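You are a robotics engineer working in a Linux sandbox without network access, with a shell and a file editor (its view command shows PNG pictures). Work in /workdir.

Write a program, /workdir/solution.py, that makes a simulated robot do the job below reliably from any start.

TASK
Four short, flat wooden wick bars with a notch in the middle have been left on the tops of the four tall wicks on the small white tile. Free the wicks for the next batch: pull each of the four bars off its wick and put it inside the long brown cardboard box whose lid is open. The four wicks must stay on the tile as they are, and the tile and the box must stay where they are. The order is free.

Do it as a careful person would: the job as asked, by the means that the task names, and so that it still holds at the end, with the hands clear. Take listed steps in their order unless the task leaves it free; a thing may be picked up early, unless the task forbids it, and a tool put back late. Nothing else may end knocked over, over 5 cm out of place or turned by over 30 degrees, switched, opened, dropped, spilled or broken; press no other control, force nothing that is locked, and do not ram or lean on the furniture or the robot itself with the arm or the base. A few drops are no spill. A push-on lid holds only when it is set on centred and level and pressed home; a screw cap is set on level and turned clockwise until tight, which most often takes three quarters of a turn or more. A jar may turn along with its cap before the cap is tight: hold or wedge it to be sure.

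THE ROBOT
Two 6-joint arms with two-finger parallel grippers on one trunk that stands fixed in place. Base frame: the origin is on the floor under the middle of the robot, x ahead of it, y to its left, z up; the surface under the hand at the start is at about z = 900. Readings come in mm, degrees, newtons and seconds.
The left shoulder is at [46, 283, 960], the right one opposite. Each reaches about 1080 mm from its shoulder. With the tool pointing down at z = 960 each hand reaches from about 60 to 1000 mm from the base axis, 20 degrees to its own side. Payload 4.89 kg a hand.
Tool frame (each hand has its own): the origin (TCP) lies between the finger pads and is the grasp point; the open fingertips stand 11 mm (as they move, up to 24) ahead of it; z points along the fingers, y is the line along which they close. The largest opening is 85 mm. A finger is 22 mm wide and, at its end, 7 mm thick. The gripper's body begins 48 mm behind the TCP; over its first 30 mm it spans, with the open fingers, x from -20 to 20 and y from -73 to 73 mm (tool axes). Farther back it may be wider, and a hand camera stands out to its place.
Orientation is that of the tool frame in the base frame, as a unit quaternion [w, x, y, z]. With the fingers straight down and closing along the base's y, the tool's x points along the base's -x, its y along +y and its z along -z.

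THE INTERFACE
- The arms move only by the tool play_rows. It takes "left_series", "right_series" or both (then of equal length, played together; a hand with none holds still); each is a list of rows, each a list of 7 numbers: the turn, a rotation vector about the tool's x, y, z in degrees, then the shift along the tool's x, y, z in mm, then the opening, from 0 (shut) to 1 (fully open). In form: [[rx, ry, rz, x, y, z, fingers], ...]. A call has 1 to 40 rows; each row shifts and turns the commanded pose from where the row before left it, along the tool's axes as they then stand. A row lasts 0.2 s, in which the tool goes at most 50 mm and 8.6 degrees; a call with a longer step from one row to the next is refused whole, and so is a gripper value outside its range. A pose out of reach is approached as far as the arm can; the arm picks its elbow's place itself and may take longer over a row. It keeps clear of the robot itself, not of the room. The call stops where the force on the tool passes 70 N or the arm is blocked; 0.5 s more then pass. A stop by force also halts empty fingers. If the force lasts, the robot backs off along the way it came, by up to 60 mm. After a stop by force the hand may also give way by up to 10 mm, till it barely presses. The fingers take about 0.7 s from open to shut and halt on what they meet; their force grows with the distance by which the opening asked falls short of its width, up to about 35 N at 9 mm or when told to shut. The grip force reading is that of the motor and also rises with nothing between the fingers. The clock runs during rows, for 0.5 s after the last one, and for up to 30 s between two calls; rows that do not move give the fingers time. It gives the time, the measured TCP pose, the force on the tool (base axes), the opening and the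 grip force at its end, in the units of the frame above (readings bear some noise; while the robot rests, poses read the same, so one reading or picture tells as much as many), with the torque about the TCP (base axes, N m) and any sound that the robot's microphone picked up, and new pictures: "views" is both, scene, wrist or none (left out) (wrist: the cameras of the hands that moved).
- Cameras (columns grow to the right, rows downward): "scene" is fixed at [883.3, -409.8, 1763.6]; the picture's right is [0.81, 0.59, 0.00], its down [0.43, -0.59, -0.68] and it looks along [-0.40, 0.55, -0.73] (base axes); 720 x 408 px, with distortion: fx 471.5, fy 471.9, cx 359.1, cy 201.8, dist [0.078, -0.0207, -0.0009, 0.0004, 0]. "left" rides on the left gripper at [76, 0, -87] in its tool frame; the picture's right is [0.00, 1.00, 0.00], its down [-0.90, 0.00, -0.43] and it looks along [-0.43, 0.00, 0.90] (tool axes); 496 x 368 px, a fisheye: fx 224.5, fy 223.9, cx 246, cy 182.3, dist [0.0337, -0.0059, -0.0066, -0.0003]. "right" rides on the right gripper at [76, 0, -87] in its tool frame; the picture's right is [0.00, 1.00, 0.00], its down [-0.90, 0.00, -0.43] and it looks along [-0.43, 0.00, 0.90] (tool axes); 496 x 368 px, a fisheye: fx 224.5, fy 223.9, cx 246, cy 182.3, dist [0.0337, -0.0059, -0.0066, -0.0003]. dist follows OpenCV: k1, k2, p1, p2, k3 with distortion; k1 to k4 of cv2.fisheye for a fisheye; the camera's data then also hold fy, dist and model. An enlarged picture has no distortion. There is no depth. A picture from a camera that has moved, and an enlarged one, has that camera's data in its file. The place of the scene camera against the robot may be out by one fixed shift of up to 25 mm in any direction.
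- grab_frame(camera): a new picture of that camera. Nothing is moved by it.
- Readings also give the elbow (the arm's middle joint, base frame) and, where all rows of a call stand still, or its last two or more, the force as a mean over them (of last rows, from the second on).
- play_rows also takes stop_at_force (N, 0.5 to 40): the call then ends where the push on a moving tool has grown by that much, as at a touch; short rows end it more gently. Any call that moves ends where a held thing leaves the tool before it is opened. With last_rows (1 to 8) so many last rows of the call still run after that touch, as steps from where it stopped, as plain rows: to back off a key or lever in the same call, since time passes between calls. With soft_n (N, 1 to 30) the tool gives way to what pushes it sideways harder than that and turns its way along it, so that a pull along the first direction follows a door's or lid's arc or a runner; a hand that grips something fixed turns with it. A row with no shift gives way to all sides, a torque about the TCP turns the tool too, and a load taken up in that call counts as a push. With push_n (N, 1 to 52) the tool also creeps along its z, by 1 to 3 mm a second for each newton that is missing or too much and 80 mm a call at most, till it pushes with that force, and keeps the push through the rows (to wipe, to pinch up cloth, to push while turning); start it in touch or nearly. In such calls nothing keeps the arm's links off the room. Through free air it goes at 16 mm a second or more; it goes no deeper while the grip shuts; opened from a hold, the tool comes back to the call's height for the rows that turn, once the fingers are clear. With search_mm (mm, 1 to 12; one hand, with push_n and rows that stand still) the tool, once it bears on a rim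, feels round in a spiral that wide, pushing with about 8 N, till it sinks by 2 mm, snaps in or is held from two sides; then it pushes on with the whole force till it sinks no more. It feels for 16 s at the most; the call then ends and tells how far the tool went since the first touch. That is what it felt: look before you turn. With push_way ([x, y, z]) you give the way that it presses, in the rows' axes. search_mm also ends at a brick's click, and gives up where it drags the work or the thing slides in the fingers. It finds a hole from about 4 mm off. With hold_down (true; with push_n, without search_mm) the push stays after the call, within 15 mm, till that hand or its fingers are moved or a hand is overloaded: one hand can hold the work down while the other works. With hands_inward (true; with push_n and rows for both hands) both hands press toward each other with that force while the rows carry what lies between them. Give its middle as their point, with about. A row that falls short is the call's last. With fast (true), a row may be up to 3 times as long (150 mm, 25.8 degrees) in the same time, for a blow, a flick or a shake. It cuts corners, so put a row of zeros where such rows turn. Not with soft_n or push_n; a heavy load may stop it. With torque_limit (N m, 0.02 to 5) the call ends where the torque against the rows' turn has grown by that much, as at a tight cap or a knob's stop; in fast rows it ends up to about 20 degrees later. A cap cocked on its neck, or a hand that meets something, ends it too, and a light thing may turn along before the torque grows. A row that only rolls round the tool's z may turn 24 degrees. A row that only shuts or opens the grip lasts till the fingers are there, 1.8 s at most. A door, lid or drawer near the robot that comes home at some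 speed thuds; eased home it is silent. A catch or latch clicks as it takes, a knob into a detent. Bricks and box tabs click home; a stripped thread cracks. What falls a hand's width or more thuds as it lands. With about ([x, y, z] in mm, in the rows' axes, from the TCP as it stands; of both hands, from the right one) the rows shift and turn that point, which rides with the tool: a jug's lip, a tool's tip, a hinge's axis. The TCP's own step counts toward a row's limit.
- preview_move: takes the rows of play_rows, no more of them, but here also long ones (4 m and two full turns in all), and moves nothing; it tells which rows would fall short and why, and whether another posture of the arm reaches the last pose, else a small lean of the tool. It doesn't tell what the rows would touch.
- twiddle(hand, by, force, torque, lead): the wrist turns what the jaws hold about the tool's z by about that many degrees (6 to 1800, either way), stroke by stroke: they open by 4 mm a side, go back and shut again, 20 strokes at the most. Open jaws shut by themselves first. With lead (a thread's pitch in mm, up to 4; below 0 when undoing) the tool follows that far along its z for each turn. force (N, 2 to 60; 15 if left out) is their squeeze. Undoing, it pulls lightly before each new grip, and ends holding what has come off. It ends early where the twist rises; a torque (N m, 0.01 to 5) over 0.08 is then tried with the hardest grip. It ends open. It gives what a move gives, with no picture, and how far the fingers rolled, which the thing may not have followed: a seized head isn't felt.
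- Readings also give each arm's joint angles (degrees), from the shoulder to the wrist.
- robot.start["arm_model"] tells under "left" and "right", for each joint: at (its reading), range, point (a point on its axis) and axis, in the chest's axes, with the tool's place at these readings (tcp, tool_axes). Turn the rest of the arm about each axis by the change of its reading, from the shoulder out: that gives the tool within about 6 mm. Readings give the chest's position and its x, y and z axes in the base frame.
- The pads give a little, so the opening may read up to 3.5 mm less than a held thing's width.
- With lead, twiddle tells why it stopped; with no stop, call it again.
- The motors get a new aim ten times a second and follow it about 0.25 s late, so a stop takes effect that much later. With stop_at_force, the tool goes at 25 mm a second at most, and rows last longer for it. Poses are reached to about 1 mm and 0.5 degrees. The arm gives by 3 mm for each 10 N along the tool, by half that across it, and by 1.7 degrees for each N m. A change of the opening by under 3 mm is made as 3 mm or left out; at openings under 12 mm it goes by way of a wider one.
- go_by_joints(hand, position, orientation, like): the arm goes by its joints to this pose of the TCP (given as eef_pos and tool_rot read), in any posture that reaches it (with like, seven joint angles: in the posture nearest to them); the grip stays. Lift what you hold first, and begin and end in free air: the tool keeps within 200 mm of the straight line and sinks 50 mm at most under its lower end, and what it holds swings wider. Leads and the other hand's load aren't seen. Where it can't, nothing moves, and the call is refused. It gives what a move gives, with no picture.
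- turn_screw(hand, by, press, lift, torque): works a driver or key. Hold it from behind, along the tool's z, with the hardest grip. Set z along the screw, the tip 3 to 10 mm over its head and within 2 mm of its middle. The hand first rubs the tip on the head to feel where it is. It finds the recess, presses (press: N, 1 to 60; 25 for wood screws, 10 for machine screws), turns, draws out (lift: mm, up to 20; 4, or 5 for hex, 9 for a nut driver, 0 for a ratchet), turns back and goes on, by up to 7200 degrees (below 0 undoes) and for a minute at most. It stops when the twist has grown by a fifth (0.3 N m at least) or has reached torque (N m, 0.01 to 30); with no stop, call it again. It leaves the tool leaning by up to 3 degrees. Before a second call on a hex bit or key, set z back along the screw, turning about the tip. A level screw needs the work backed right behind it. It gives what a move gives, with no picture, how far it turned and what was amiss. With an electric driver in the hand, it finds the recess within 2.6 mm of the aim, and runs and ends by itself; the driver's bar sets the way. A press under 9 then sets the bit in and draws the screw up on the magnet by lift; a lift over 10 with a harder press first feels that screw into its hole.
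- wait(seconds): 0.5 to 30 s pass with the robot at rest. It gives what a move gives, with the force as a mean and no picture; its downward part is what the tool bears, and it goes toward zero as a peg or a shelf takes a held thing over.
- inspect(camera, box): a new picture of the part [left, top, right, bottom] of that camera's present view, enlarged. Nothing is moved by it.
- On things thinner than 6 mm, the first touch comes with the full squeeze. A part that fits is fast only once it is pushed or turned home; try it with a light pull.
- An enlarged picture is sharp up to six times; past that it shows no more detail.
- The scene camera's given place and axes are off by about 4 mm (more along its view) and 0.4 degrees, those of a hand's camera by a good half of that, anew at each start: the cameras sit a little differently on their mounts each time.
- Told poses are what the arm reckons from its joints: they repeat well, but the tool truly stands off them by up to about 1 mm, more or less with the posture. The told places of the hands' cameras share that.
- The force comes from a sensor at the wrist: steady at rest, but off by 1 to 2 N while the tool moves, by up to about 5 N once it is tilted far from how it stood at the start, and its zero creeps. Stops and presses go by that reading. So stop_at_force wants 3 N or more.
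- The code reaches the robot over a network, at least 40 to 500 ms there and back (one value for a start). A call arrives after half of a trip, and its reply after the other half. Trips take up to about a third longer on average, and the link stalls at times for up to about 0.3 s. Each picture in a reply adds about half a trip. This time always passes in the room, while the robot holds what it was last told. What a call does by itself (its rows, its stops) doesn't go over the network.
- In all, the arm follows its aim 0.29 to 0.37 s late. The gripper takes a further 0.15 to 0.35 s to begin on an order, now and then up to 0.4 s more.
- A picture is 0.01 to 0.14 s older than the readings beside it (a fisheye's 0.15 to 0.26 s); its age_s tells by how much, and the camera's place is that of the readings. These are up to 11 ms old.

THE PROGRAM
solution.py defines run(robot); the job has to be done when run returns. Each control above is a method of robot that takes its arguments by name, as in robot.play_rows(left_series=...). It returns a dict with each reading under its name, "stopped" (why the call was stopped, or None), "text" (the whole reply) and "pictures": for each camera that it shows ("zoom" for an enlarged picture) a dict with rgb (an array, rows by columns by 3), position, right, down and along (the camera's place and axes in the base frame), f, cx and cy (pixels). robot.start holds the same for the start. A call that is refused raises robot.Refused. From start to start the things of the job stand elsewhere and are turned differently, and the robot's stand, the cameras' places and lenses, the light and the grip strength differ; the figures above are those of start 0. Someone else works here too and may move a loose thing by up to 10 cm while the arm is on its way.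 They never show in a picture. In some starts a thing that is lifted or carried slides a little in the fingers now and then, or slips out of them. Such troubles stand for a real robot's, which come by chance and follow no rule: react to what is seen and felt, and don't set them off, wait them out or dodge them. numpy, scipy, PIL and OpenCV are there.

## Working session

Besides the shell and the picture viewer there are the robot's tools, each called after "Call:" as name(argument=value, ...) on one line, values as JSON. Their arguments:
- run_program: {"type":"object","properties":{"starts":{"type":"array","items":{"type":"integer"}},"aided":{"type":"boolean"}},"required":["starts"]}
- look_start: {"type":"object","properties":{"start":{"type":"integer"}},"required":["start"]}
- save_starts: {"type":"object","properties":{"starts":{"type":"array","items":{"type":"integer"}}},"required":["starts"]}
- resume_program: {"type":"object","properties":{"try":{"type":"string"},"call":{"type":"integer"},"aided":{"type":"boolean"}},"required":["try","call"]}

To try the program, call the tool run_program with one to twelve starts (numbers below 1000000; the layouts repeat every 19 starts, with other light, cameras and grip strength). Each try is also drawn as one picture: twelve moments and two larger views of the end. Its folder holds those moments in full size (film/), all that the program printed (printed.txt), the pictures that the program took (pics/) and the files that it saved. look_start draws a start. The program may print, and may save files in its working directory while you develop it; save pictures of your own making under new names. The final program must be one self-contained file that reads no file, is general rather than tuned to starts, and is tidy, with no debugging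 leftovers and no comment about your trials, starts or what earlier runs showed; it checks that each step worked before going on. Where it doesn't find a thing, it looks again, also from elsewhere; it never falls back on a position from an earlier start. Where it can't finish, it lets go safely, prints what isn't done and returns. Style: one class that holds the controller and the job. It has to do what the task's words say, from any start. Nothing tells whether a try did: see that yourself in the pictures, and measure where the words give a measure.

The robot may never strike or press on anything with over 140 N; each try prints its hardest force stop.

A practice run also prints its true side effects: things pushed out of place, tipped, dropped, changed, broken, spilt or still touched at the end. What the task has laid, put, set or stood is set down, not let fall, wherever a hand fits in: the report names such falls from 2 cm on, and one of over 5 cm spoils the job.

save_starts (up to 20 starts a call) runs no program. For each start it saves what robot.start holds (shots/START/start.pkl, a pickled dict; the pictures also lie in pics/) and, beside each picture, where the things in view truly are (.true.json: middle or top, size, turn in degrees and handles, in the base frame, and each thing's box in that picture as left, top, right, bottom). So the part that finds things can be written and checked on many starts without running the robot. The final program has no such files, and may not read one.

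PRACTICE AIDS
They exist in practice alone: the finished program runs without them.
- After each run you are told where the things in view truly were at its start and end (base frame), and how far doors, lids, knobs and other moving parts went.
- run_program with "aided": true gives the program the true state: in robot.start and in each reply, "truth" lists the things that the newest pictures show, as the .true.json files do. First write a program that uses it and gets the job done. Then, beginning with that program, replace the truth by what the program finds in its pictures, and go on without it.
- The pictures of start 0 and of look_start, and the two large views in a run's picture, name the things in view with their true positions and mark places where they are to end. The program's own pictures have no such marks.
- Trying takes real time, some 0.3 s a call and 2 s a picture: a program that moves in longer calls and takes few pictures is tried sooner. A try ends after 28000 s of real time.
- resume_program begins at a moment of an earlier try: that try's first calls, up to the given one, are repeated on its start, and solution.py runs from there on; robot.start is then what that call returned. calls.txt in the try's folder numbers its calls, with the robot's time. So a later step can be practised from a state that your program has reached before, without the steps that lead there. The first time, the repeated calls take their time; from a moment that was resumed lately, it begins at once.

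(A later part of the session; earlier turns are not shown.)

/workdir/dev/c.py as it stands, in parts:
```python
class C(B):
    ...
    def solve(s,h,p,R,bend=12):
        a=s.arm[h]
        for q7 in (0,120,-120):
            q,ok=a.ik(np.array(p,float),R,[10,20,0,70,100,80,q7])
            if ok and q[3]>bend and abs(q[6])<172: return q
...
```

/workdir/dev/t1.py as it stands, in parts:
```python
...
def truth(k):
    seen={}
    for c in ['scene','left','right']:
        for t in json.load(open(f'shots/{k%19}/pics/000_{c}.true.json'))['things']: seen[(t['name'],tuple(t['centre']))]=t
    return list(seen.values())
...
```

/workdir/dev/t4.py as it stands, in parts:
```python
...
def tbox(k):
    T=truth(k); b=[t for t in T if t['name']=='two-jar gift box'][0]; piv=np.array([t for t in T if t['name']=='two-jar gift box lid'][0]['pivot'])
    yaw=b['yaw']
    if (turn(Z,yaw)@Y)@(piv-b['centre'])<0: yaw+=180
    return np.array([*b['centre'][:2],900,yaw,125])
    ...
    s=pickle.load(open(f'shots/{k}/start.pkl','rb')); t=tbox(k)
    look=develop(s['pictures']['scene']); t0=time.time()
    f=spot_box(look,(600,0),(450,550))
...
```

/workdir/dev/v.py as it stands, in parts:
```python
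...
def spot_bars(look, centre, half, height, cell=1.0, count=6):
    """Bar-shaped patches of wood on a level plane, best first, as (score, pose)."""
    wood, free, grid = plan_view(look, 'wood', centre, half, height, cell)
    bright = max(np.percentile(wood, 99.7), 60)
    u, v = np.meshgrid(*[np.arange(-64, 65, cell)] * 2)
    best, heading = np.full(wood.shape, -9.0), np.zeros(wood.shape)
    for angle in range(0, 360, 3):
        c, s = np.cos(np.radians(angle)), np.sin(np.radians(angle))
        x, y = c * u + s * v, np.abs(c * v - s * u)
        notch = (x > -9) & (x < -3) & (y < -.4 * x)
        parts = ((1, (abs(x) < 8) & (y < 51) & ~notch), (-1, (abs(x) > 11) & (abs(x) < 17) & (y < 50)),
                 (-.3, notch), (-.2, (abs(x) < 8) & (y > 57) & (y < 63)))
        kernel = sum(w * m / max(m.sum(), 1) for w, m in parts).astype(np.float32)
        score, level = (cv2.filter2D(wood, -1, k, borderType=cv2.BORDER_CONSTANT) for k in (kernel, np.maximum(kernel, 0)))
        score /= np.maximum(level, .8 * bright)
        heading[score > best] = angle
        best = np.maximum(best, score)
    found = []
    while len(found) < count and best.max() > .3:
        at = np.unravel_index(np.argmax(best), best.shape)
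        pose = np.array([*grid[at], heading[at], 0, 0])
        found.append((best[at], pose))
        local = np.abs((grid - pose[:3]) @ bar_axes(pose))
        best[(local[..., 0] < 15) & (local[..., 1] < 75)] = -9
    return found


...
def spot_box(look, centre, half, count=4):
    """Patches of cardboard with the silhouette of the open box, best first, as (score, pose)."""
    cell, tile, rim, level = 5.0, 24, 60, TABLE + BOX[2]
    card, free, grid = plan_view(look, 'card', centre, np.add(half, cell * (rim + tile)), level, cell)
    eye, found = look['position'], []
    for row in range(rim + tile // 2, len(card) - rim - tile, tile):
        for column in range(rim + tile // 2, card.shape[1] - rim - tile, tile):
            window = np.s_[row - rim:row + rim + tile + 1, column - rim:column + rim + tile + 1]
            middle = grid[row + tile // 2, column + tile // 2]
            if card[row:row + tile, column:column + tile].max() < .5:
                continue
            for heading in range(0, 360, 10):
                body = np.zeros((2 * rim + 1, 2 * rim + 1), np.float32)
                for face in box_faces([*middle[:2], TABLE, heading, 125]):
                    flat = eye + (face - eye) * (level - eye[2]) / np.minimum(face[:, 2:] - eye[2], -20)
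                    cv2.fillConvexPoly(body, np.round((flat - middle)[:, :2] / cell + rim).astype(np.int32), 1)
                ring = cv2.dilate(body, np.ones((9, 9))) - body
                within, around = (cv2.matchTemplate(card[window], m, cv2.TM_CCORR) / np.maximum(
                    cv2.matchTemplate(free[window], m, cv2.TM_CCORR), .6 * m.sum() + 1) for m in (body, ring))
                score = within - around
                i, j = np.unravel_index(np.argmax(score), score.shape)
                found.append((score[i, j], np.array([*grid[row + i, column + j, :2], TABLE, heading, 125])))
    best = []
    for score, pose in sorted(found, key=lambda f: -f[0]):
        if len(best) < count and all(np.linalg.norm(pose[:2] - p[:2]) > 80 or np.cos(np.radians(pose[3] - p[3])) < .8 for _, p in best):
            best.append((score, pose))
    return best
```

View /tmp/m.png

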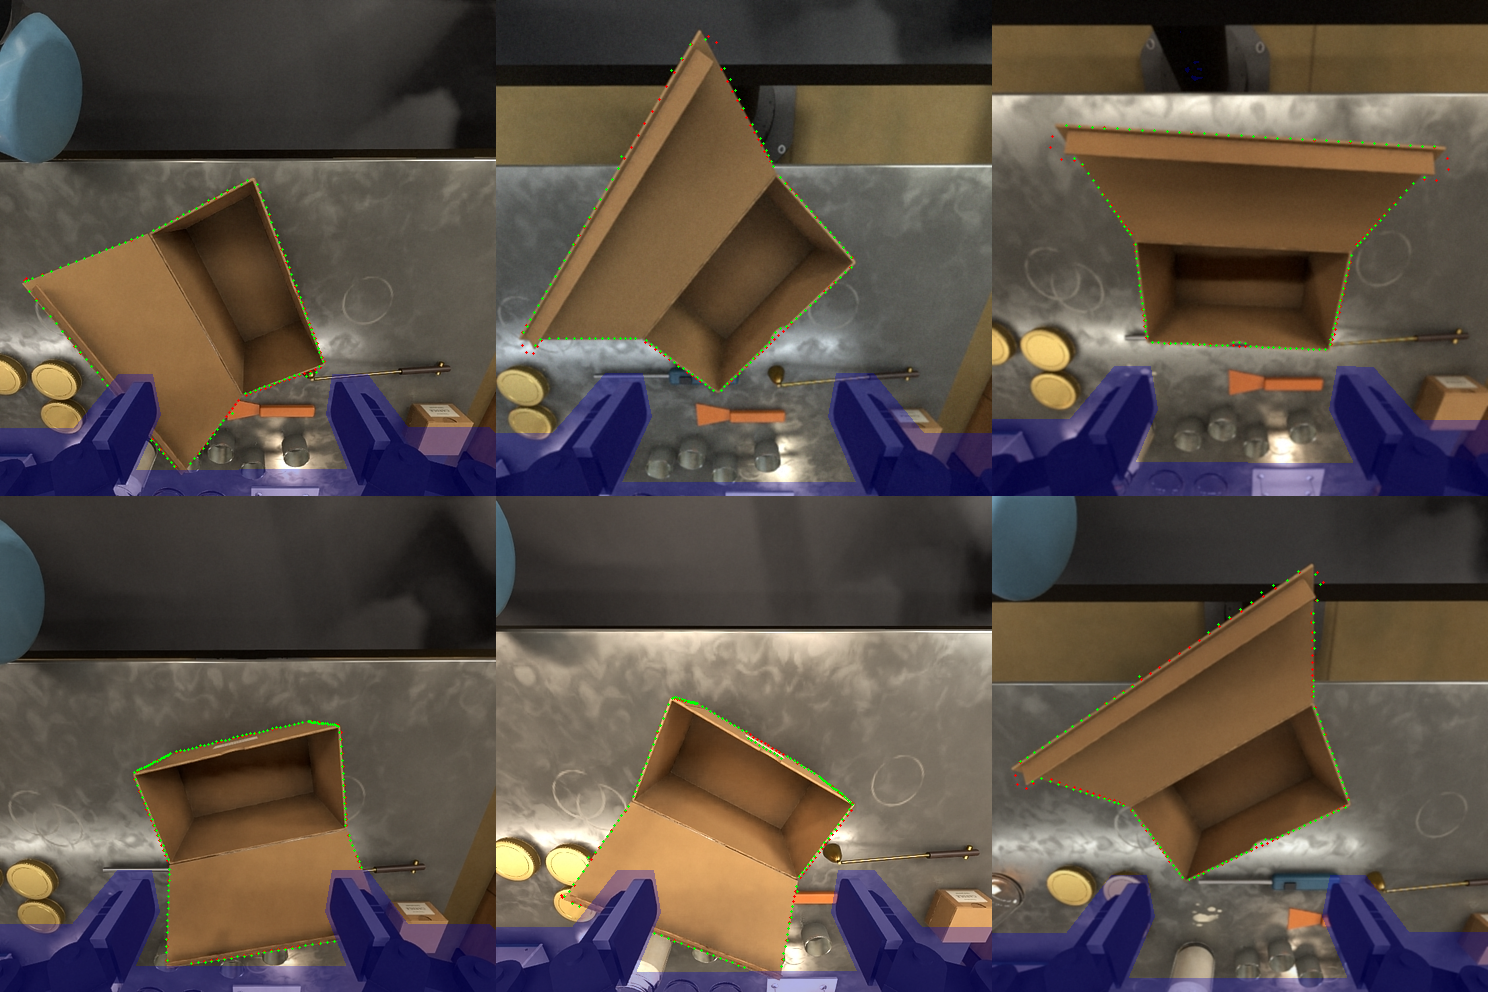

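```bash
cd /workdir; cat > /tmp/a.py <<'E'
import pickle,numpy as np
np.set_printoptions(precision=3,suppress=True,linewidth=200)
s=pickle.load(open('shots/0/start.pkl','rb'))
for h in('left','right'):
    m=s['arm_model'][h]
    for k,v in m.items(): print(h,k,np.array(v).tolist())
print(s['text'][:1500])
E
python3 /tmp/a.py; cat runs/008_start3/printed.txt | cut -c1-260 | sed -n 1,30p
```

```text
left at [5.87, -2.6, 0.0, 79.86, 77.27, 89.99, 5.85]
left range [[-170.0, 170.0], [-95.0, 112.0], [0.0, 0.0], [2.0, 164.0], [-66.0, 273.0], [-170.0, 170.0], [-175.0, 175.0]]
left point [[60.0, 420.0, 0.0], [45.9, 282.7, 0.0], [45.9, 282.7, 0.0], [40.1, 415.0, 424.6], [420.5, 375.9, 511.0], [407.5, 249.6, 511.0], [507.0, 239.3, 411.0]]
left axis [[0.0, 0.0, -1.0], [0.1022, 0.9948, 0.0], [0.0, 0.0, 0.0], [0.1022, 0.9948, 0.0], [-0.1022, -0.9948, 0.0], [0.9948, -0.1022, 0.0002], [-0.0002, 0.0001, 1.0]]
left slides [False, False, False, False, False, False, False]
left tcp [507.0, 239.3, 269.0]
left tool_axes [[-1.0, 0.0003, -0.0002], [0.0003, 1.0, -0.0001], [0.0002, -0.0001, -1.0]]
right at [27.18, -5.46, 0.0, 72.24, 66.82, 90.01, 27.15]
right range [[-170.0, 170.0], [-95.0, 112.0], [0.0, 0.0], [2.0, 164.0], [-66.0, 273.0], [-170.0, 170.0], [-175.0, 175.0]]
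right point [[60.0, -420.0, 0.0], [-3.0, -297.2, 0.0], [-3.0, -297.2, 0.0], [20.8, -432.2, 423.1], [341.3, -267.7, 577.6], [283.3, -154.7, 577.6], [372.3, -109.0, 477.7]]
right axis [[0.0, 0.0, 1.0], [-0.4568, 0.8896, 0.0], [0.0, 0.0, 0.0], [-0.4568, 0.8896, 0.0], [0.4568, -0.8896, 0.0], [-0.8896, -0.4568, -0.0007], [0.0007, 0.0001, -1.0]]
right slides [False, False, False, False, False, False, False]
right tcp [372.4, -109.0, 335.6]
right tool_axes [[-1.0, -0.0005, -0.0007], [-0.0005, 1.0, 0.0001], [0.0007, 0.0001, -1.0]]
clock: 0.0
left_eef_pos: [507.0, 239.1, 1229.1]
left_tool_rot: [0.0, 0.0, 1.0, 0.0]
left_force: [0.0, 0.0, 0.0]
left_torque: [0.0, 0.0, 0.0]
left_finger_gap: 85.1
left_gripper_force: 0.0
left_joint angles: [5.9, -2.6, 0.0, 79.9, 77.3, 90.0, 5.9]
left_elbow: [40.0, 415.0, 1384.9]
right_eef_pos: [372.4, -109.0, 1295.7]
right_tool_rot: [0.0, 0.0, 1.0, 0.0]
right_force: [0.0, 0.0, 0.0]
right_torque: [0.0, 0.0, 0.0]
right_finger_gap: 85.1
right_gripper_force: 0.0
right_joint angles: [27.2, -5.5, 0.0, 72.2, 66.8, 90.0, 27.1]
right_elbow: [21.0, -431.9, 1383.0]
chest position: [0.0, -0.1, 959.9]
chest axes: [[1.0, -0.0002, 0.0], [0.0002, 1.0, 0.0], [0.0, 0.0, 1.0]]
skew 0
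== bar 0 [ 910.  -39. 1058.] yaw 0
go right [ 910.   -54.1 1067.8] err [ 0.1  0.8 -0.6] 0.5 F [-0.4, -1.1, 2.2] T [-0.16, -0.06, 0.01] gap 28.4 0.0 q [2.1, 58.9, 0.0, 28.9, 91.0, 33.5, 94.2]  
    bar [910, -39, 1058] y-90 t5 [1052, 1064] | box [458, -225, 969] y-69 t0 [900, 1038] | bar [971, -26, 1058] y-90 t7 [1051, 1065] | bar [915, 67, 1058] y-90 t4 [1053, 1064] | bar [965, 69, 1058] y-90 t5 [1052, 1064] | wick [910, -39, 982] y-90 t0 [907, 1057
gap 18.0 34.9
    bar [910, -39, 1058] y-90 t5 [1052, 1064] | box [458, -225, 969] y-69 t0 [900, 1038] | bar [971, -26, 1058] y-90 t7 [1051, 1065] | bar [915, 67, 1058] y-90 t4 [1053, 1064] | bar [965, 69, 1058] y-90 t5 [1052, 1064] | wick [910, -39, 982] y-90 t0 [907, 1057
    bar [869, -70, 1108] y-90 t6 [1101, 1114] | box [458, -225, 969] y-69 t0 [900, 1038] | bar [971, -26, 1058] y-90 t7 [1051, 1065] | bar [915, 67, 1058] y-90 t4 [1053, 1064] | bar [965, 69, 1058] y-90 t5 [1052, 1064] | wick [910, -39, 982] y-90 t0 [907, 1057
    bar [463, -236, 1183] y21 t53 [1138, 1228] | box [458, -225, 969] y-69 t0 [900, 1038] | bar [971, -26, 1058] y-90 t7 [1051, 1065] | bar [915, 67, 1058] y-90 t4 [1053, 1064] | bar [965, 69, 1058] y-90 t5 [1052, 1064]
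go right [ 462.3 -236.2  960. ] err [ 1.2 -0.4  4.3] 0.1 F [-0.2, -0.4, 0.6] T [0.04, 0.01, 0.02] gap 18.0 35.1 q [6.7, -3.7, 0.0, 120.7, 117.0, 89.9, -14.2] stopped in row 9 (right hand): the force on the tool changed by as much as was asked; the commanded po
    bar [464, -236, 948] y21 t51 [904, 992] | box [458, -225, 969] y-69 t0 [900, 1038] | bar [971, -26, 1058] y-90 t7 [1051, 1065] | bar [915, 67, 1058] y-90 t4 [1053, 1064] | bar [965, 69, 1058] y-90 t5 [1052, 1064]
grip 0.3058823529411765 F [0.1, -0.3, 0.5] T [0.04, 0.02, 0.01] gap 26.0 0.1 
    bar [462, -237, 935] y21 t33 [904, 966] | box [458, -225, 969] y-69 t0 [900, 1038] | bar [971, -26, 1058] y-90 t7 [1051, 1065] | bar [915, 67, 1058] y-90 t4 [1053, 1064] | bar [965, 69, 1058] y-90 t5 [1052, 1064]
== bar 1 [ 915.   67. 1058.] yaw 4
go right [ 913.9   51.9 1067.8] err [-0.3 -0.  -0. ] 0.4 F [-0.3, -1.0, 2.0] T [-0.15, -0.03, 0.01] gap 29.9 0.0 q [9.1, 65.2, 0.0, 20.5, 105.1, 35.3, 113.5]  
    bar [462, -237, 935] y21 t33 [904, 966] | box [458, -225, 969] y-69 t0 [900, 1038] | bar [971, -26, 1058] y-90 t7 [1051, 1065] | bar [915, 67, 1058] y-90 t4 [1053, 1064] | bar [965, 69, 1058] y-90 t5 [1052, 1064] | wick [915, 67, 982] y-90 t0 [907, 1057] |
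gap 18.0 34.5
    bar [462, -237, 935] y21 t33 [904, 966] | box [458, -225, 969] y-69 t0 [900, 1038] | bar [971, -26, 1058] y-90 t7 [1051, 1065] | bar [914, 66, 1059] y-94 t11 [1047, 1070] | bar [965, 69, 1058] y-90 t5 [1052, 1064] | wick [915, 67, 982] y-90 t0 [907, 1057] 
    bar [462, -237, 935] y21 t33 [904, 966] | box [458, -225, 969] y-69 t0 [900, 1038] | bar [971, -26, 1058] y-90 t7 [1051, 1065] | bar [875, 36, 1109] y-93 t11 [1097, 1121] | bar [965, 69, 1058] y-90 t5 [1052, 1064] | wick [915, 67, 982] y-90 t0 [907, 1057] 
    bar [462, -237, 935] y21 t33 [904, 966] | box [458, -225, 969] y-69 t0 [900, 1038] | bar [971, -26, 1058] y-90 t7 [1051, 1065] | bar [454, -213, 1183] y22 t47 [1141, 1224] | bar [965, 69, 1058] y-90 t5 [1052, 1064]
go right [ 453.7 -213.8  960. ] err [ 0.1 -0.   1.1] 0.4 F [-0.1, 0.2, 0.8] T [-0.03, 0.0, 0.01] gap 18.0 35.1 q [10.1, -3.2, 0.0, 120.8, 117.5, 90.0, -10.5] stopped in row 9 (right hand): the force on the tool changed by as much as was asked; the commanded po
    bar [462, -237, 935] y21 t33 [904, 966] | box [458, -225, 969] y-69 t0 [900, 1038] | bar [971, -26, 1058] y-90 t7 [1051, 1065] | bar [454, -213, 945] y21 t46 [904, 985] | bar [965, 69, 1058] y-90 t5 [1052, 1064]
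grip 0.3058823529411765 F [0.0, 0.1, 0.6] T [-0.02, 0.01, 0.01] gap 26.0 0.1 
    bar [464, -241, 935] y21 t33 [904, 966] | box [458, -225, 969] y-69 t0 [900, 1038] | bar [971, -26, 1058] y-90 t7 [1051, 1065] | bar [453, -213, 935] y21 t33 [904, 966] | bar [965, 69, 1058] y-90 t5 [1052, 1064]
== bar 2 [ 971.  -26. 1058.] yaw 12
travel err [-0.88364433  1.79195516  2.44856974]
go right [ 967.9  -40.8 1067.8] err [-0.2 -0.   1.1] 0.3 F [-0.2, -0.6, 1.7] T [-0.15, 0.0, 0.01] gap 36.0 0.0 q [3.0, 67.2, 0.0, 17.3, 106.1, 35.7, 116.1]  
    bar [464, -238, 935] y21 t33 [904, 966] | box [458, -223, 967] y-69 t0 [898, 1036] | bar [971, -26, 1058] y-90 t7 [1051, 1065] | bar [454, -211, 935] y21 t33 [904, 966] | bar [965, 69, 1058] y-90 t5 [1052, 1064] | wick [970, -25, 982] y-90 t0 [907, 1057] |
gap 2.4 29.1
    bar [463, -240, 935] y20 t33 [904, 966] | box [457, -224, 968] y-70 t0 [898, 1037] | bar [910, -61, 907] y25 t11 [900, 915] | bar [453, -212, 935] y20 t33 [904, 966] | bar [965, 69, 1058] y-90 t5 [1052, 1064] | wick [970, -26, 982] y-90 t0 [907, 1057] | wi
    bar [460, -242, 935] y18 t33 [904, 966] | box [455, -227, 969] y-72 t0 [900, 1038] | bar [910, -61, 907] y25 t11 [900, 915] | bar [451, -214, 935] y18 t33 [904, 966] | bar [965, 69, 1058] y-90 t5 [1052, 1064] | wick [931, -58, 1028] y-90 t0 [952, 1103] | w
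```

```bash
cd /workdir; cat > dev/core.py <<'E'
"""Takes the four wooden bars off their wicks and sets them down in the open cardboard box.

A bar only balances on its wick, so the hand centres on it by sight and pinches its two long edges in one go.
The hand leans along the bar for that; turned upright, it holds the bar steeply enough to reach the box's floor.
Lengths are in mm and angles in degrees. A bar's pose is (x, y, z, heading, pitch, roll), the box's pose is
(x, y, z of its foot, heading, angle of its lid).
"""
import cv2
import numpy as np
from scipy.spatial.transform import Rotation

X, Y, Z = np.eye(3)
SIDE = {'left': 1, 'right': -1}
CAMERA_AXES = ('right', 'down', 'along')
UPRIGHT = np.diag([-1.0, 1.0, -1.0])
FULL_GAP = 85.0

TABLE = 900.0
WICK_LEVEL = TABLE + 158
CARRY_LEVEL = TABLE + 305
BAR_COUNT = 4
BAR_WIDTH, BAR_LENGTH, BAR_THICKNESS = 18.0, 110.0, 3.0
BAR_OUTLINE = np.array([[9, -55], [9, 55], [-9, 55], [-9, 4.8], [-2.2, 1], [1, 1], [1, -1], [-2.2, -1],
                        [-9, -4.8], [-9, -55]])
BOX_LENGTH, BOX_WIDTH, BOX_HEIGHT, BOX_WALL = 190.0, 100.0, 138.0, 3.0
LID_ANGLE, LID_FLAP = 125.0, 18.0


# ---------------------------------------------------------------- geometry

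def unit(vector):
    return np.asarray(vector, float) / np.linalg.norm(vector)


def turn(axis, degrees):
    x, y, z = axis
    cross, angle = np.array([[0, -z, y], [z, 0, -x], [-y, x, 0]]), np.radians(degrees)
    return np.eye(3) + np.sin(angle) * cross + (1 - np.cos(angle)) * cross @ cross


def turn_between(first, second):
    """The rotation vector from one orientation to another, in the axes of the first."""
    return Rotation.from_matrix(first.T @ second).as_rotvec(degrees=True)


def leaning(back, lean):
    """The tool's axes when its wrist leans from upright toward the level direction back, camera on top."""
    sin, cos = np.sin(np.radians(lean)), np.cos(np.radians(lean))
    x, z = Z * sin - back * cos, -back * sin - Z * cos
    return np.column_stack([x, np.cross(z, x), z])


def ramp(value, zero, one):
    return np.clip((value - zero) / (one - zero), 0, 1)


def corners(low, high):
    return np.array(np.meshgrid(*zip(low, high))).reshape(3, -1).T


def prism(outline, bottom, top):
    """The faces of an upright prism: bottom, top and sides."""
    a, b = (np.column_stack([outline, np.full(len(outline), z)]) for z in (bottom, top))
    return [a, b] + [np.array([a[i - 1], a[i], b[i], b[i - 1]]) for i in range(len(outline))]


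def scatter(rectangles, spacing):
    """Points that cover rectangles in space."""
    points = []
    for first, second, _, last in rectangles:
        u, v = (np.linspace(0 * end, end - first, 2 + int(np.linalg.norm(end - first) / spacing))
                for end in (second, last))
        points.append((first + u[:, None] + v[None]).reshape(-1, 3))
    return np.vstack(points)


# ---------------------------------------------------------------- shapes

def bar_axes(bar):
    return turn(Z, bar[3]) @ turn(X, bar[4]) @ turn(Y, bar[5])


def bar_faces(bar):
    axes = bar_axes(bar)
    return [face @ axes.T + bar[:3] for face in prism(BAR_OUTLINE, -BAR_THICKNESS / 2, BAR_THICKNESS / 2)]


def bar_corners(bar, margin=0.0):
    half = np.array([BAR_WIDTH, BAR_LENGTH, BAR_THICKNESS]) / 2 + margin
    return corners(-half, half) @ bar_axes(bar).T + bar[:3]


def carried(bar, position, axes):
    """A bar's pose after a shift and a turn of the frame in which it is given."""
    angles = Rotation.from_matrix(axes @ bar_axes(bar)).as_euler('ZXY', degrees=True)
    return np.concatenate([position + axes @ bar[:3], angles])


def box_faces(box):
    """Bottom, top, walls, lid and the lid's flap. The hinge lies on the box's own +y side."""
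    length, width = BOX_LENGTH / 2, BOX_WIDTH / 2
    faces = prism(np.array([[1, 1], [-1, 1], [-1, -1], [1, -1]]) * [length, width], 0, BOX_HEIGHT)
    swing, hinge = turn(X, -box[4]), np.array([0, width, BOX_HEIGHT])
    edge = hinge - swing @ Y * BOX_WIDTH
    for a, b, half in ((hinge, edge, length * X), (edge, edge - swing @ Z * LID_FLAP, (length - 4) * X)):
        faces.append(np.array([a + half, b + half, b - half, a - half]))
    axes = turn(Z, box[3])
    return [face @ axes.T + box[:3] for face in faces]


def fingertip(gap):
    """How far the fingertips stand ahead of the TCP."""
    return np.sqrt(57 ** 2 - (gap / 2 - 6) ** 2) - 32.8


def hand_blocks(gap):
    """The hand as blocks (low corner, high corner) in the tool frame; its camera sees the first five."""
    tip, inner = fingertip(gap), gap / 2
    finger = [[(-11, inner, tip - 38), (11, inner + 14, tip)], [(-18, inner + 3, -48), (18, inner + 32, tip - 38)]]
    mirrored = [[(a[0], -b[1], a[2]), (b[0], -a[1], b[2])] for a, b in finger]
    knuckles = 66 + gap / 12
    return np.array(finger + mirrored + [
        [(-20, -knuckles, -70), (20, knuckles, -48)], [(-20, -knuckles, -88), (20, knuckles, -70)],
        [(-38, -38, -200), (38, 38, -96)], [(-55, -17, -123), (-30, 17, -86)],
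        [(30, -17, -123), (70, 17, -98)], [(68, -20, -120), (101, 20, -85)]], float)


def pad_strips(gap):
    """The light edges of the two pads that face the hand's camera, in the tool frame."""
    tip, inner, outer = fingertip(gap), gap / 2 + 1.6, gap / 2 + 6.7
    strip = np.array([[11, inner, tip - 37.5], [11, outer, tip - 37.5], [11, outer, tip - 3], [11, inner, tip - 3]])
    return [strip, strip * [1, -1, 1]]


def hand_room(position, axes, gap, points):
    """The least distance between the hand and any of the points."""
    local, blocks = ((points - position) @ axes)[:, None], hand_blocks(gap)
    outside = np.maximum(np.maximum(blocks[:, 0] - local, local - blocks[:, 1]), 0)
    return np.sqrt(np.einsum('ijk,ijk->ij', outside, outside).min(initial=1e6))


# ---------------------------------------------------------------- pictures

def project(camera, points):
    """The pixels of points in a pinhole, distorted or fisheye picture."""
    rays = np.asarray(points, float) - camera['position']
    depth = np.maximum(rays @ camera['along'], 1.0)
    x, y = rays @ camera['right'] / depth, rays @ camera['down'] / depth
    scale, k = 1.0, camera.get('dist')
    if camera.get('model') == 'fisheye':
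        radius = np.hypot(x, y) + 1e-9
        angle = np.arctan(radius)
        scale = angle * np.polyval([*k[3::-1], 1], angle ** 2) / radius
    elif k is not None:
        scale = np.polyval([k[4], k[1], k[0], 1], np.minimum(x * x + y * y, 1.2))
    return np.stack([camera['cx'] + camera['f'] * x * scale,
                     camera['cy'] + camera.get('fy', camera['f']) * y * scale], -1)


def sample(image, pixels):
    pixels = np.clip(pixels, -5, 5000).astype(np.float32)
    return cv2.remap(image, pixels[..., 0], pixels[..., 1], cv2.INTER_LINEAR, borderValue=0)


def develop(picture):
    """A look: the picture's camera, and maps of its colours with the cast taken out by its grey parts."""
    image = cv2.GaussianBlur(picture['rgb'].astype(np.float32), (0, 0), 0.7)
    some = np.clip(image[::3, ::3].reshape(-1, 3), 1, None)
    exposed = (some.min(1) > 25) & (some.max(1) < 240)
    some = some[exposed] if exposed.any() else some
    tint = np.log(some[:, 0] / some[:, 2])
    grey = some[np.abs(tint - np.percentile(tint, 20, method='lower')) < 0.08].mean(0)
    red, green, blue = np.moveaxis(image * (grey.mean() / grey), 2, 0)
    warmth, yellow = (red - blue) / (red + 8), green / (red + 1)
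    pale = ramp(warmth, 0.6, 0.42) * ramp(yellow, 0.68, 0.78) * ramp(yellow, 1.02, 0.97)
    return dict(picture, **{key: np.array(picture[key], float) for key in ('position', *CAMERA_AXES)},
                light=(red + green + blue) / 3, warm=red - blue, wood=np.clip((red - blue) / 0.28, 0, red) * pale,
                card=ramp(warmth, 0.2, 0.38) * ramp(yellow, 0.5, 0.58) * ramp(yellow, 0.9, 0.83),
                free=(cv2.blur(image.max(2), (5, 5)) > 4).astype(np.float32))


def hide(look, points):
    """Leaves out of a look what a convex thing with these corners covers."""
    pixels = np.clip(project(look, points), -3000, 3000).astype(np.int32)
    cv2.fillConvexPoly(look['free'], cv2.convexHull(pixels), 0)


def plan_view(look, layer, middle, half, level, cell):
    """A map of a look laid onto a level plane: its values, where it is seen, and the places of its cells."""
    xs, ys = (np.arange(m - h, m + h, cell) for m, h in zip(middle, half))
    places = np.stack(np.broadcast_arrays(xs[None], ys[:, None], level), -1)
    pixels = project(look, places)
    free = sample(look['free'], pixels)
    return sample(look[layer], pixels) * free, free, places


def spot_bars(look, middle, half, level, cell):
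    """Bar-shaped patches of wood on a level plane, best first, as (score, pose)."""
    wood, _, places = plan_view(look, 'wood', middle, half, level, cell)
    bright = max(np.percentile(wood, 99.7), 60)
    u, v = np.meshgrid(*[np.arange(-64, 65, cell)] * 2)
    best, headings = np.zeros(wood.shape), np.zeros(wood.shape)
    for heading in range(0, 360, 4):
        cos, sin = np.cos(np.radians(heading)), np.sin(np.radians(heading))
        x, y = cos * u + sin * v, np.abs(cos * v - sin * u)
        notch = (x > -9) & (x < -3) & (y < -0.4 * x)
        body, ends = (abs(x) < 8) & (y < 51) & ~notch, (abs(x) < 8) & (y > 57) & (y < 63)
        flanks = (abs(x) > 11) & (abs(x) < 17) & (y < 50)
        kernel = sum(weight * part / max(part.sum(), 1)
                     for weight, part in ((1, body), (-1, flanks), (-0.3, notch), (-0.2, ends)))
        score, shade = (cv2.filter2D(wood, -1, k.astype(np.float32), borderType=cv2.BORDER_CONSTANT)
                        for k in (kernel, np.maximum(kernel, 0)))
        score /= np.maximum(shade, 0.8 * bright)
        headings[score > best] = heading
        best = np.maximum(best, score)
    found = []
    while len(found) < 10 and best.max() > 0.25:
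        at = np.unravel_index(np.argmax(best), best.shape)
        bar = np.array([*places[at], headings[at], 0, 0])
        found.append((best[at], bar))
        local = np.abs((places - bar[:3]) @ bar_axes(bar))
        best[(local[..., 0] < 15) & (local[..., 1] < 75)] = 0
    return found


def spot_boxes(look, middle, half):
    """Patches of cardboard with the silhouette of the open box, best first, as (score, pose)."""
    cell, tile, border, level = 5.0, 24, 60, TABLE + BOX_HEIGHT
    card, free, places = plan_view(look, 'card', middle, np.add(half, cell * (border + tile)), level, cell)
    eye, found = look['position'], []
    for row in range(border + tile // 2, card.shape[0] - border - tile, tile):
        for column in range(border + tile // 2, card.shape[1] - border - tile, tile):
            if card[row:row + tile, column:column + tile].mean() < 0.1:
                continue
            window = np.s_[row - border:row + border + tile + 1, column - border:column + border + tile + 1]
            centre = places[row + tile // 2, column + tile // 2]
            for heading in range(0, 360, 10):
                body = np.zeros((2 * border + 1, 2 * border + 1), np.float32)
                for face in box_faces([*centre[:2], TABLE, heading, LID_ANGLE]):
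                    flat = eye + (face - eye) * (level - eye[2]) / np.minimum(face[:, 2:] - eye[2], -20)
                    cv2.fillConvexPoly(body, np.round((flat - centre)[:, :2] / cell + border).astype(np.int32), 1)
                within, around = (cv2.matchTemplate(card[window], part, cv2.TM_CCORR)
                                  / np.maximum(cv2.matchTemplate(free[window], part, cv2.TM_CCORR), 0.6 * part.sum() + 1)
                                  for part in (body, cv2.dilate(body, np.ones((9, 9))) - body))
                i, j = np.unravel_index(np.argmax(within - around), within.shape)
                box = np.array([*places[row + i, column + j, :2], TABLE, heading, LID_ANGLE])
                found.append((within[i, j] - around[i, j], box))
    best = []
    for score, box in sorted(found, key=lambda entry: -entry[0]):
        if len(best) < 4 and score > 0.4 and all(np.linalg.norm(box[:2] - other[:2]) > 80
                                                 or np.cos(np.radians(box[3] - other[3])) < 0.8 for _, other in best):
            best.append((score, box))
    return best


def enclosed(polygon, pixels):
    a, b, u, v = polygon[None], np.roll(polygon, 1, 0)[None], pixels[:, :1], pixels[:, 1:]
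    crossing = a[..., 0] + (v - a[..., 1]) * (b[..., 0] - a[..., 0]) / (b[..., 1] - a[..., 1] + 1e-12)
    return np.sum(((a[..., 1] > v) != (b[..., 1] > v)) & (u < crossing), 1) % 2 == 1


def edge_marks(faces, spacing):
    """A matrix that turns the stacked corners of the faces into points along their edges, and one for the edges' ways."""
    vertices, edges, first = np.vstack(faces), {}, 0
    for face in faces:
        for i in range(len(face)):
            ends = [first + (i - 1) % len(face), first + i]
            edges[tuple(sorted(map(tuple, np.round(vertices[ends], 2))))] = ends
        first += len(face)
    pick, marks, ways = np.eye(len(vertices)), [], []
    for a, b in edges.values():
        count = int(np.linalg.norm(vertices[a] - vertices[b]) / spacing - 0.5)
        for share in np.arange(1, count + 1) / (count + 1):
            marks.append(pick[a] * (1 - share) + pick[b] * share)
            ways.append(pick[b] - pick[a])
    return np.array(marks), np.array(ways)


def find_steps(look, layer, pixels, normals, span):
    """How far out along each normal the map falls most steeply, how strongly, and whether the place is in view."""
    offsets = np.arange(-span - 3, span + 4)
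    lines, sideways = pixels[:, None] + offsets[:, None] * normals[:, None], normals[:, None, ::-1] * [1, -1]
    profile = np.mean([sample(look[layer], lines + shift * sideways) for shift in (-1.5, 0, 1.5)], 0)
    free = sample(look['free'], lines) > 0.99
    fall = (profile[:, :-4] + profile[:, 1:-3] - profile[:, 3:-1] - profile[:, 4:]) * (free[:, :-4] & free[:, 4:])
    best = 1 + np.argmax(fall[:, 1:-1] * np.exp(-0.5 * (offsets[3:-3] / span) ** 2), 1)
    before, peak, after = (fall[np.arange(len(pixels)), best + i] for i in (-1, 0, 1))
    between = np.clip((after - before) / np.maximum(2 * (2 * peak - before - after), 1e-6), -1, 1)
    return offsets[2:-2][best] + between, peak, free[:, span + 1] & free[:, span + 5]


def fit_outline(look, layer, faces_of, guess, spread, reaches, spacing):
    """Fits a shape's silhouette to the steps in a map, searching less far (reaches) each round.

    Gives the shape's values and the share of its visible outline that was found.
    """
    values, spread, nudge = np.array(guess, float), np.array(spread, float), 1e-3
    marks, ways = edge_marks(faces_of(values), spacing)
    for reach in reaches:
        faces = faces_of(values)
        points = marks @ np.vstack(faces)
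        pixels = project(look, points)
        normals = (project(look, points + nudge * ways @ np.vstack(faces)) - pixels)[:, ::-1] * [1, -1]
        normals /= np.linalg.norm(normals, axis=1, keepdims=True) + 1e-12
        ahead, behind = (np.any([enclosed(project(look, face), pixels + shift * normals) for face in faces], 0)
                         for shift in (0.05, -0.05))
        normals[ahead] *= -1
        scale = look['f'] / np.median(np.linalg.norm(points - look['position'], axis=1))
        miss, strength, visible = find_steps(look, layer, pixels, normals, max(3, int(reach * scale)))
        used = visible & (ahead != behind)
        if used.sum() < 20:
            return values, 0.0
        strong = max(np.percentile(strength[used], 75), 0.3 * np.percentile(look[layer], 99), 1e-3)
        miss, trust = miss[used] / scale, ramp(strength[used], 0.15 * strong, 0.6 * strong)
        slopes = np.column_stack([np.sum((project(look, marks @ np.vstack(faces_of(values + step))) - pixels) * normals, 1)
                                  for step in nudge * np.eye(len(values))])[used] / (nudge * scale)
        change = np.zeros(len(values))
        for width in reach / np.array([1, 2, 3, 4, 4]):
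            weight = trust / (1 + ((miss - slopes @ change) / width) ** 2) ** 2 / (0.1 + reach / 4) ** 2
            change = np.linalg.solve(slopes.T @ (slopes * weight[:, None]) + np.diag(spread ** -2),
                                     slopes.T @ (weight * miss) + (guess - values) / spread ** 2)
        values = values + change
    return values, np.mean((trust > 0) & (np.abs(miss - slopes @ change) < reaches[-1] / 2))


def fit_bar(look, guess, spread=(5, 5, 2, 6, 5, 2)):
    return fit_outline(look, 'warm', bar_faces, guess, spread, (5, 3, 2, 1.2, 1), 2.5)


def fit_box(look, guess):
    return fit_outline(look, 'card', box_faces, guess, (30, 30, 0.5, 15, 4), (20, 12, 6, 4, 3), 6)


# ---------------------------------------------------------------- the robot and its job

class WickBarJob:
    def __init__(self, robot):
        self.robot = robot
        self.state = dict(robot.start)
        self.gap = {hand: min(self.state[hand + '_finger_gap'], FULL_GAP) for hand in SIDE}
        self.lens = {hand: robot.start['pictures'][hand] for hand in SIDE}
        self.mount = {hand: self.in_tool_frame(self.lens[hand], hand) for hand in SIDE}
        self.camera_error = {}
        self.hand = None
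        self.box = None
        self.site = None
        self.wicks = []
        self.held = None
        self.boxed = 0

    # ------------------------------------------------------------ arms

    def pose(self, hand=None):
        hand = hand or self.hand
        w, x, y, z = self.state[hand + '_tool_rot']
        return np.array(self.state[hand + '_eef_pos']), Rotation.from_quat([x, y, z, w]).as_matrix()

    def forward(self, hand, joints):
        """The tool's place and axes, and each joint's point and axis, at these joint angles."""
        start = self.robot.start
        model = start['arm_model'][hand]
        axes, shift = np.array(start['chest axes']).T, np.array(start['chest position'])
        points, ways = [], []
        for point, way, angle in zip(np.array(model['point']), np.array(model['axis']), np.subtract(joints, model['at'])):
            points.append(axes @ point + shift)
            ways.append(axes @ way)
            axes = axes @ turn(way, angle)
            shift = points[-1] - axes @ point
        return axes @ model['tcp'] + shift, axes @ np.array(model['tool_axes']).T, np.array(points), np.array(ways)

    def joints_for(self, hand, position, axes, bend=10):
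        """Joint angles for a pose with the elbow up, bent and not far behind the shoulder, or None."""
        limits = np.array(self.robot.start['arm_model'][hand]['range'])
        joints, last = np.array([10.0, 20, 0, 70, 100, 80, 0]), np.inf
        for _ in range(50):
            place, tool, points, ways = self.forward(hand, joints)
            error = np.concatenate([position - place, 200 * np.radians(tool @ turn_between(tool, axes))])
            size = np.linalg.norm(error)
            if size < 0.3:
                joints[6] = (joints[6] + 180) % 360 - 180
                usable = joints[3] > bend and abs(joints[6]) < limits[6, 1] - 4 and points[3, 0] > -70
                return joints if usable else None
            if abs(last - size) < 0.02:
                return None
            slopes = np.vstack([np.cross(ways, place - points).T, 200 * ways.T])
            step = np.degrees(np.linalg.solve(slopes.T @ slopes + 25 * np.eye(7), slopes.T @ error))
            joints, last = joints + step * min(1, 25 / np.abs(step).max()), size
            joints[:6] = np.clip(joints[:6], *limits[:6].T)
        return None

    def arm_room(self, hand, joints, obstacles):
        """The least distance between the arm's links and any of the points."""
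        place, tool, points, ways = self.forward(hand, joints)
        elbow = points[3] - ways[1] * ((points[3] - points[1]) @ ways[1])
        chain = [points[1], elbow, points[3], points[4], points[5], place - 242 * tool[:, 2], points[6]]
        room = np.inf
        for a, b, radius in zip(chain, chain[1:], (62, 64, 50, 60, 52, 48)):
            along = np.clip((obstacles - a) @ (b - a) / ((b - a) @ (b - a)), 0, 1)
            room = min(room, np.linalg.norm(obstacles - a - along[:, None] * (b - a), axis=1).min() - radius)
        return room

    def reaches(self, hand, position, axes, room=15, bend=10):
        """Whether an arm can take a pose with its links clear of the box."""
        joints = self.joints_for(hand, position, axes, bend)
        return joints is not None and (
            self.box is None or self.arm_room(hand, joints, scatter(box_faces(self.box)[2:], 20)) > room)

    def play(self, rows, hand=None, **options):
        """Plays rows of turn and shift; tells whether they ran to their end."""
        hand = hand or self.hand
        rows = [[*map(float, row), self.gap[hand] / FULL_GAP] for row in rows]
        for first in range(0, len(rows), 40):
            self.state.update(self.robot.play_rows(**{hand + '_series': rows[first:first + 40]}, **options))
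            if self.state['stopped']:
                return False
        return True

    def move(self, position, axes=None, step=42, hand=None, **options):
        """Moves the TCP along a straight line. A wide turn goes the way that the joints allow."""
        hand = hand or self.hand
        here, facing = self.pose(hand)
        axes = facing if axes is None else axes
        swing = turn_between(facing, axes)
        joints, goal = np.array(self.state[hand + '_joint angles']), self.joints_for(hand, position, axes, 2)
        wide = goal is not None and (np.linalg.norm(swing) > 30 or abs(goal[6] - joints[6]) > 90)
        count = int(max(np.linalg.norm(position - here) / step, np.linalg.norm(swing) / 8)) + 1
        while True:
            path = [self.forward(hand, joints + (goal - joints) * share)[1] if wide
                    else facing @ Rotation.from_rotvec(swing * share, degrees=True).as_matrix()
                    for share in np.arange(1, count) / count]
            path = [facing, *path, axes]
            rows = [[*turn_between(a, b), *(a.T @ (position - here) / count)] for a, b in zip(path, path[1:])]
            if max(np.linalg.norm(row[:3]) for row in rows) < 8.2:
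                return self.play(rows + [[0] * 6] * 2, hand, **options)
            count += 1

    def go(self, position, axes=None, step=42, hand=None):
        """A move through free air, which has to arrive unless the held bar is lost on the way."""
        hand = hand or self.hand
        for _ in range(3):
            finished = self.move(position, axes, step, hand)
            if self.held is not None and not self.holding():
                return False
            if finished and np.linalg.norm(self.pose(hand)[0] - position) < 6:
                return True
            if 'blocked' in str(self.state['stopped']) or 'force' in str(self.state['stopped']):
                break
        raise RuntimeError(f'the {hand} arm did not get through: {self.state["stopped"]}')

    def travel(self, position, axes):
        """Goes to a pose by way of the carrying height, where the hand clears all that stands on the table."""
        here, facing = self.pose()
        if np.linalg.norm((position - here)[:2]) > 150:
            for place, way in ((here, facing), (position, axes)):
                if place[2] < CARRY_LEVEL - 15 and not self.go(self.perch(place, way), way):
                    return False
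        return self.go(position, axes)

    def perch(self, place, axes):
        """The nearest place at carrying height that the arm reaches easily."""
        inward = unit((self.forward(self.hand, np.zeros(7))[2][0] - place) * [1, 1, 0])
        for distance in range(0, 300, 20):
            perch = np.array([*place[:2], CARRY_LEVEL]) + distance * inward
            if self.joints_for(self.hand, perch, axes, 25) is not None:
                break
        return perch

    def set_gap(self, gap):
        self.gap[self.hand] = gap
        self.play([[0] * 6] * 3)

    def holding(self):
        return abs(self.state[self.hand + '_finger_gap'] - BAR_WIDTH) < 4

    def use(self, hand):
        """Makes an arm the working one and parks the other beside its shoulder."""
        if hand != self.hand:
            self.hand = 'left' if hand == 'right' else 'right'
            self.park()
            self.hand = hand

    def park(self):
        self.travel(np.array([440, SIDE[self.hand] * 500, TABLE + 430]), UPRIGHT)

    # ------------------------------------------------------------ cameras

    def in_tool_frame(self, camera, hand):
        position, axes = self.pose(hand)
        return dict({key: axes.T @ camera[key] for key in CAMERA_AXES}, position=axes.T @ (camera['position'] - position))

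    def scene(self):
        return develop(self.robot.grab_frame(camera='scene')['pictures']['scene'])

    def snap(self, aim, half):
        """An enlarged picture from the working hand around a point of its tool frame."""
        lens = self.lens[self.hand]
        size = np.array(lens['rgb'].shape[1::-1])
        middle = np.clip(project(dict(lens, **self.mount[self.hand]), aim), half, size - half)
        box = [int(v) for v in (*(middle - half), *(middle + half))]
        return develop(self.robot.inspect(camera=self.hand, box=box)['pictures']['zoom'])

    def look(self, target=None, half=110):
        """A look around a point, or all round, with the camera's true place, the tool's pose and the hand left out."""
        if target is None:
            look = develop(self.robot.grab_frame(camera=self.hand)['pictures'][self.hand])
        else:
            position, axes = self.pose()
            look = self.snap(axes.T @ (target - position), half)
        mount = self.mount[self.hand]
        axes = sum(np.outer(look[key], mount[key]) for key in CAMERA_AXES)
        look['axes'] = axes = Rotation.from_matrix(axes).as_matrix()
        look['tcp'] = look['position'] - axes @ mount['position']
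        look['position'] = look['position'] + axes @ self.camera_error.get(self.hand, np.zeros(3))
        margin = 1.5 if self.hand in self.camera_error else 5
        for low, high in hand_blocks(self.state[self.hand + '_finger_gap'])[:5]:
            hide(look, corners(low - margin, high + margin) @ axes.T + look['tcp'])
        return look

    def calibrate(self):
        """Finds where the working hand's camera truly sits, from where its picture shows the pads."""
        if self.hand not in self.camera_error:
            look, strips = self.snap(np.zeros(3), 120), pad_strips(self.gap[self.hand])
            self.mount[self.hand] = self.in_tool_frame(look, self.hand)
            look.update(self.mount[self.hand])
            fits = [fit_outline(look, 'light', lambda error: [strip - error for strip in strips], guess,
                                (4, 4, 4), (4, 3, 2, 1, 0.6), 1.0) for guess in (0 * X, 3 * X, -3 * X, 3 * Y, -3 * Y)]
            error, share = max(fits, key=lambda fit: fit[1])
            if share > 0.55:
                self.camera_error[self.hand] = error
        return self.hand in self.camera_error

    # ------------------------------------------------------------ finding things

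    def bar_sites(self, scene):
        """Places where the scene camera sees bars side by side at the height of the wicks, likeliest first."""
        found = spot_bars(scene, (680, 0), (460, 600), WICK_LEVEL, 2.0)
        groups = [[(score, other) for score, other in found if np.linalg.norm(other[:2] - bar[:2]) < 150
                   and abs(np.sin(np.radians(other[3] - bar[3]))) < 0.25][:BAR_COUNT] for _, bar in found]
        sites = []
        for group in sorted(groups, key=lambda group: -sum(score for score, _ in group)):
            site = np.mean([bar[:3] for _, bar in group], 0)
            if all(np.linalg.norm(site - other) > 150 for other in sites):
                sites.append(site)
        return sites[:3]

    def view_from(self, target, distance, swing):
        """Brings the hand's camera over a point, leaning toward the robot by at least this swing."""
        for angle in range(swing, 121, 10):
            axes = leaning(turn(Z, SIDE[self.hand] * angle) @ Y * SIDE[self.hand], 42)
            position = target - axes @ [17, 0, distance]
            if self.reaches(self.hand, position, axes, 40, 20):
                self.gap[self.hand] = 50
                return self.travel(position, axes)
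        return False

    def bars_at(self, site, expected):
        """The bars on the wicks around a site, as the working hand's camera finds them from up to three places."""
        bars = []
        for distance, swing in ((125, 20), (190, 50), (150, 80)):
            if not self.view_from(site, distance, swing) or not self.calibrate():
                continue
            look = self.look(site, 140)
            for score, guess in spot_bars(look, site[:2], (190, 220), WICK_LEVEL + 1, 1.0):
                bar, share = fit_bar(look, guess - [0, 0, 1, 0, 0, 0], (8, 8, 1, 8, 6, 2))
                if score > 0.5 and share > 0.55 and all(np.linalg.norm(bar[:3] - b[:3]) > 20 for b in bars):
                    bars.append(bar)
            if len(bars) >= expected:
                break
            if bars:
                site = np.mean(bars, 0)[:3]
        return bars

    def find_bars(self, sites):
        sweep = [np.array([x, y, WICK_LEVEL]) for x in (850, 600) for y in (100, -200, 400)]
        for site in sites + sweep:
            if not self.view_from(site, 125, 20):
                self.use('left' if site[1] > -50 else 'right')
            bars = self.bars_at(site, BAR_COUNT)
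            if bars:
                self.site = np.mean(bars, 0)[:3]
                self.wicks = [bar[:3] for bar in bars]
                return bars
        raise RuntimeError('no wick bars were found')

    def above_box(self):
        """The upright pose over the box that turns the camera to its front, as nearly as the wrist can."""
        for skew in (0, 8, -8, 16, -16):
            axes = turn(Z, self.box[3] + 90 + skew) @ UPRIGHT
            poses = [np.array([*self.box[:2], level]) for level in (CARRY_LEVEL, TABLE + 60)]
            if all(self.joints_for(self.hand, position, axes) is not None for position in poses):
                return poses[0], axes
        return None

    def see_box(self, look):
        """Takes the box's pose from a look of the hand's camera; tells whether the box was in it."""
        box, share = fit_box(look, self.box) if self.box is not None else (None, 0)
        if share < 0.7:
            fits = [fit_box(look, guess) for _, guess in spot_boxes(look, look['tcp'][:2], (180, 180))]
            box, share = max(fits + [(box, share)], key=lambda fit: fit[1])
        if share > 0.55:
            self.box = box
        return share > 0.55

    def find_box(self, scene):
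        places = [box[:2] for _, box in spot_boxes(scene, (600, 0), (450, 550))[:3]]
        for place in places + [(400, 0), (400, -250), (400, 250), (650, 0)]:
            position = np.array([*place, CARRY_LEVEL])
            hands = [hand for hand in sorted(SIDE, key=lambda hand: hand != self.hand)
                     if self.joints_for(hand, position, UPRIGHT) is not None]
            if hands:
                self.use(hands[0])
                self.travel(position, UPRIGHT)
                if self.see_box(self.look(position - 170 * Z, 150)):
                    return
        raise RuntimeError('the open box was not found')

    # ------------------------------------------------------------ taking a bar

    @staticmethod
    def covers(upper, lower):
        """Whether one bar lies over a part of another."""
        line = upper[:3] + np.outer(np.linspace(-0.5, 0.5, 23) * BAR_LENGTH, bar_axes(upper)[:, 1])
        local = (line - lower[:3]) @ bar_axes(lower)
        shared = (np.abs(local[:, 0]) < BAR_WIDTH + 2) & (np.abs(local[:, 1]) < BAR_LENGTH / 2 + 6)
        return shared.any() and local[shared, 2].mean() > 0

    def obstacles(self, bar, bars):
        """Points on what the hand must not touch as it goes for a bar."""
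        points = [scatter(box_faces(self.box)[2:], 20)]
        points += [scatter(bar_faces(other)[2:], 6) for other in bars if other is not bar]
        points += [np.linspace(top, [*top[:2], TABLE], 27) for top in self.wicks if np.linalg.norm(top - bar[:3]) > 15]
        return np.vstack(points)

    def plan_grasp(self, hand, bar, obstacles):
        """The pinch that an arm can reach with the least swing out of the bar's line, or None."""
        options = []
        for end in (1, -1):
            along = end * bar_axes(bar)[:, 1]
            across = 25 * (along[1] * SIDE[hand] < -0.5)
            options += [(abs(swing) + (slope - 52) / 2 + across, along, swing, slope)
                        for swing in range(-40, 41, 2) for slope in (52, 55, 58)]
        for cost, along, swing, slope in sorted(options, key=lambda option: option[0]):
            axes = leaning(turn(Z, swing) @ unit(along * [1, 1, 0]), slope - np.degrees(np.arcsin(along[2])))
            angle = np.radians(abs(swing))
            gap, depth = BAR_WIDTH / np.cos(angle) + 36 * np.tan(angle) + 11, 14 - min(abs(swing), 12) / 2
            position = bar[:3] - depth * axes[:, 2]
            if hand_room(position, axes, gap, obstacles) > 8 and self.reaches(hand, position + 6 * Z, axes, bend=12):
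                return dict(cost=cost, hand=hand, bar=bar, axes=axes, gap=gap, depth=depth)
        return None

    def choose_grasp(self, bars):
        """The easiest grasp of a bar that no other lies on; the working arm and the near bars are preferred."""
        free = [bar for bar in bars if not any(self.covers(other, bar) for other in bars if other is not bar)] or bars
        plans = []
        for hand in sorted(SIDE, key=lambda hand: hand != self.hand):
            penalty = 0 if hand == self.hand else 10
            if self.plan_release(hand, None) is not None and all(cost > penalty for cost, _ in plans):
                grasps = [self.plan_grasp(hand, bar, self.obstacles(bar, bars)) for bar in free]
                plans += [(grasp['cost'] + penalty, grasp) for grasp in grasps if grasp]
        return min(plans, key=lambda plan: plan[0] + plan[1]['bar'][0] / 10)[1] if plans else None

    def line_up(self, grasp):
        """Slides the open fingers round a bar, looking as they near it; tells whether they ended centred on it."""
        bar, axes, seat = grasp['bar'], grasp['axes'], grasp['depth'] * Z
        self.gap[self.hand] = grasp['gap']
        self.travel(bar[:3] - axes @ (seat + 75 * Z), axes)
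        for attempt, standoff in enumerate([32, 0] + [0] * 8):
            look = self.look(bar[:3])
            bar, share = fit_bar(look, bar)
            if share < 0.55 or np.linalg.norm(bar[:3] - grasp['bar'][:3]) > 12:
                return False
            miss = look['axes'].T @ (bar[:3] - look['tcp']) - seat
            if attempt > 1 and abs(miss[1]) < 0.2 + 0.05 * attempt and np.linalg.norm(miss) < 1.0 + 0.15 * attempt:
                self.held = carried(bar, -look['axes'].T @ look['tcp'], look['axes'].T)
                return True
            shift = miss - standoff * Z
            count = int(np.linalg.norm(shift) / 8) + 1
            if not self.play([[0, 0, 0, *shift / count]] * count + [[0] * 6] * 3):
                return False
        return False

    def back_off(self):
        position, axes = self.pose()
        return self.go(position - 75 * axes[:, 2], step=12)

    def pick(self, grasp):
        """Takes a bar off its wick; tells whether the hand has it."""
        if self.line_up(grasp):
            self.set_gap(0)
            if self.holding():
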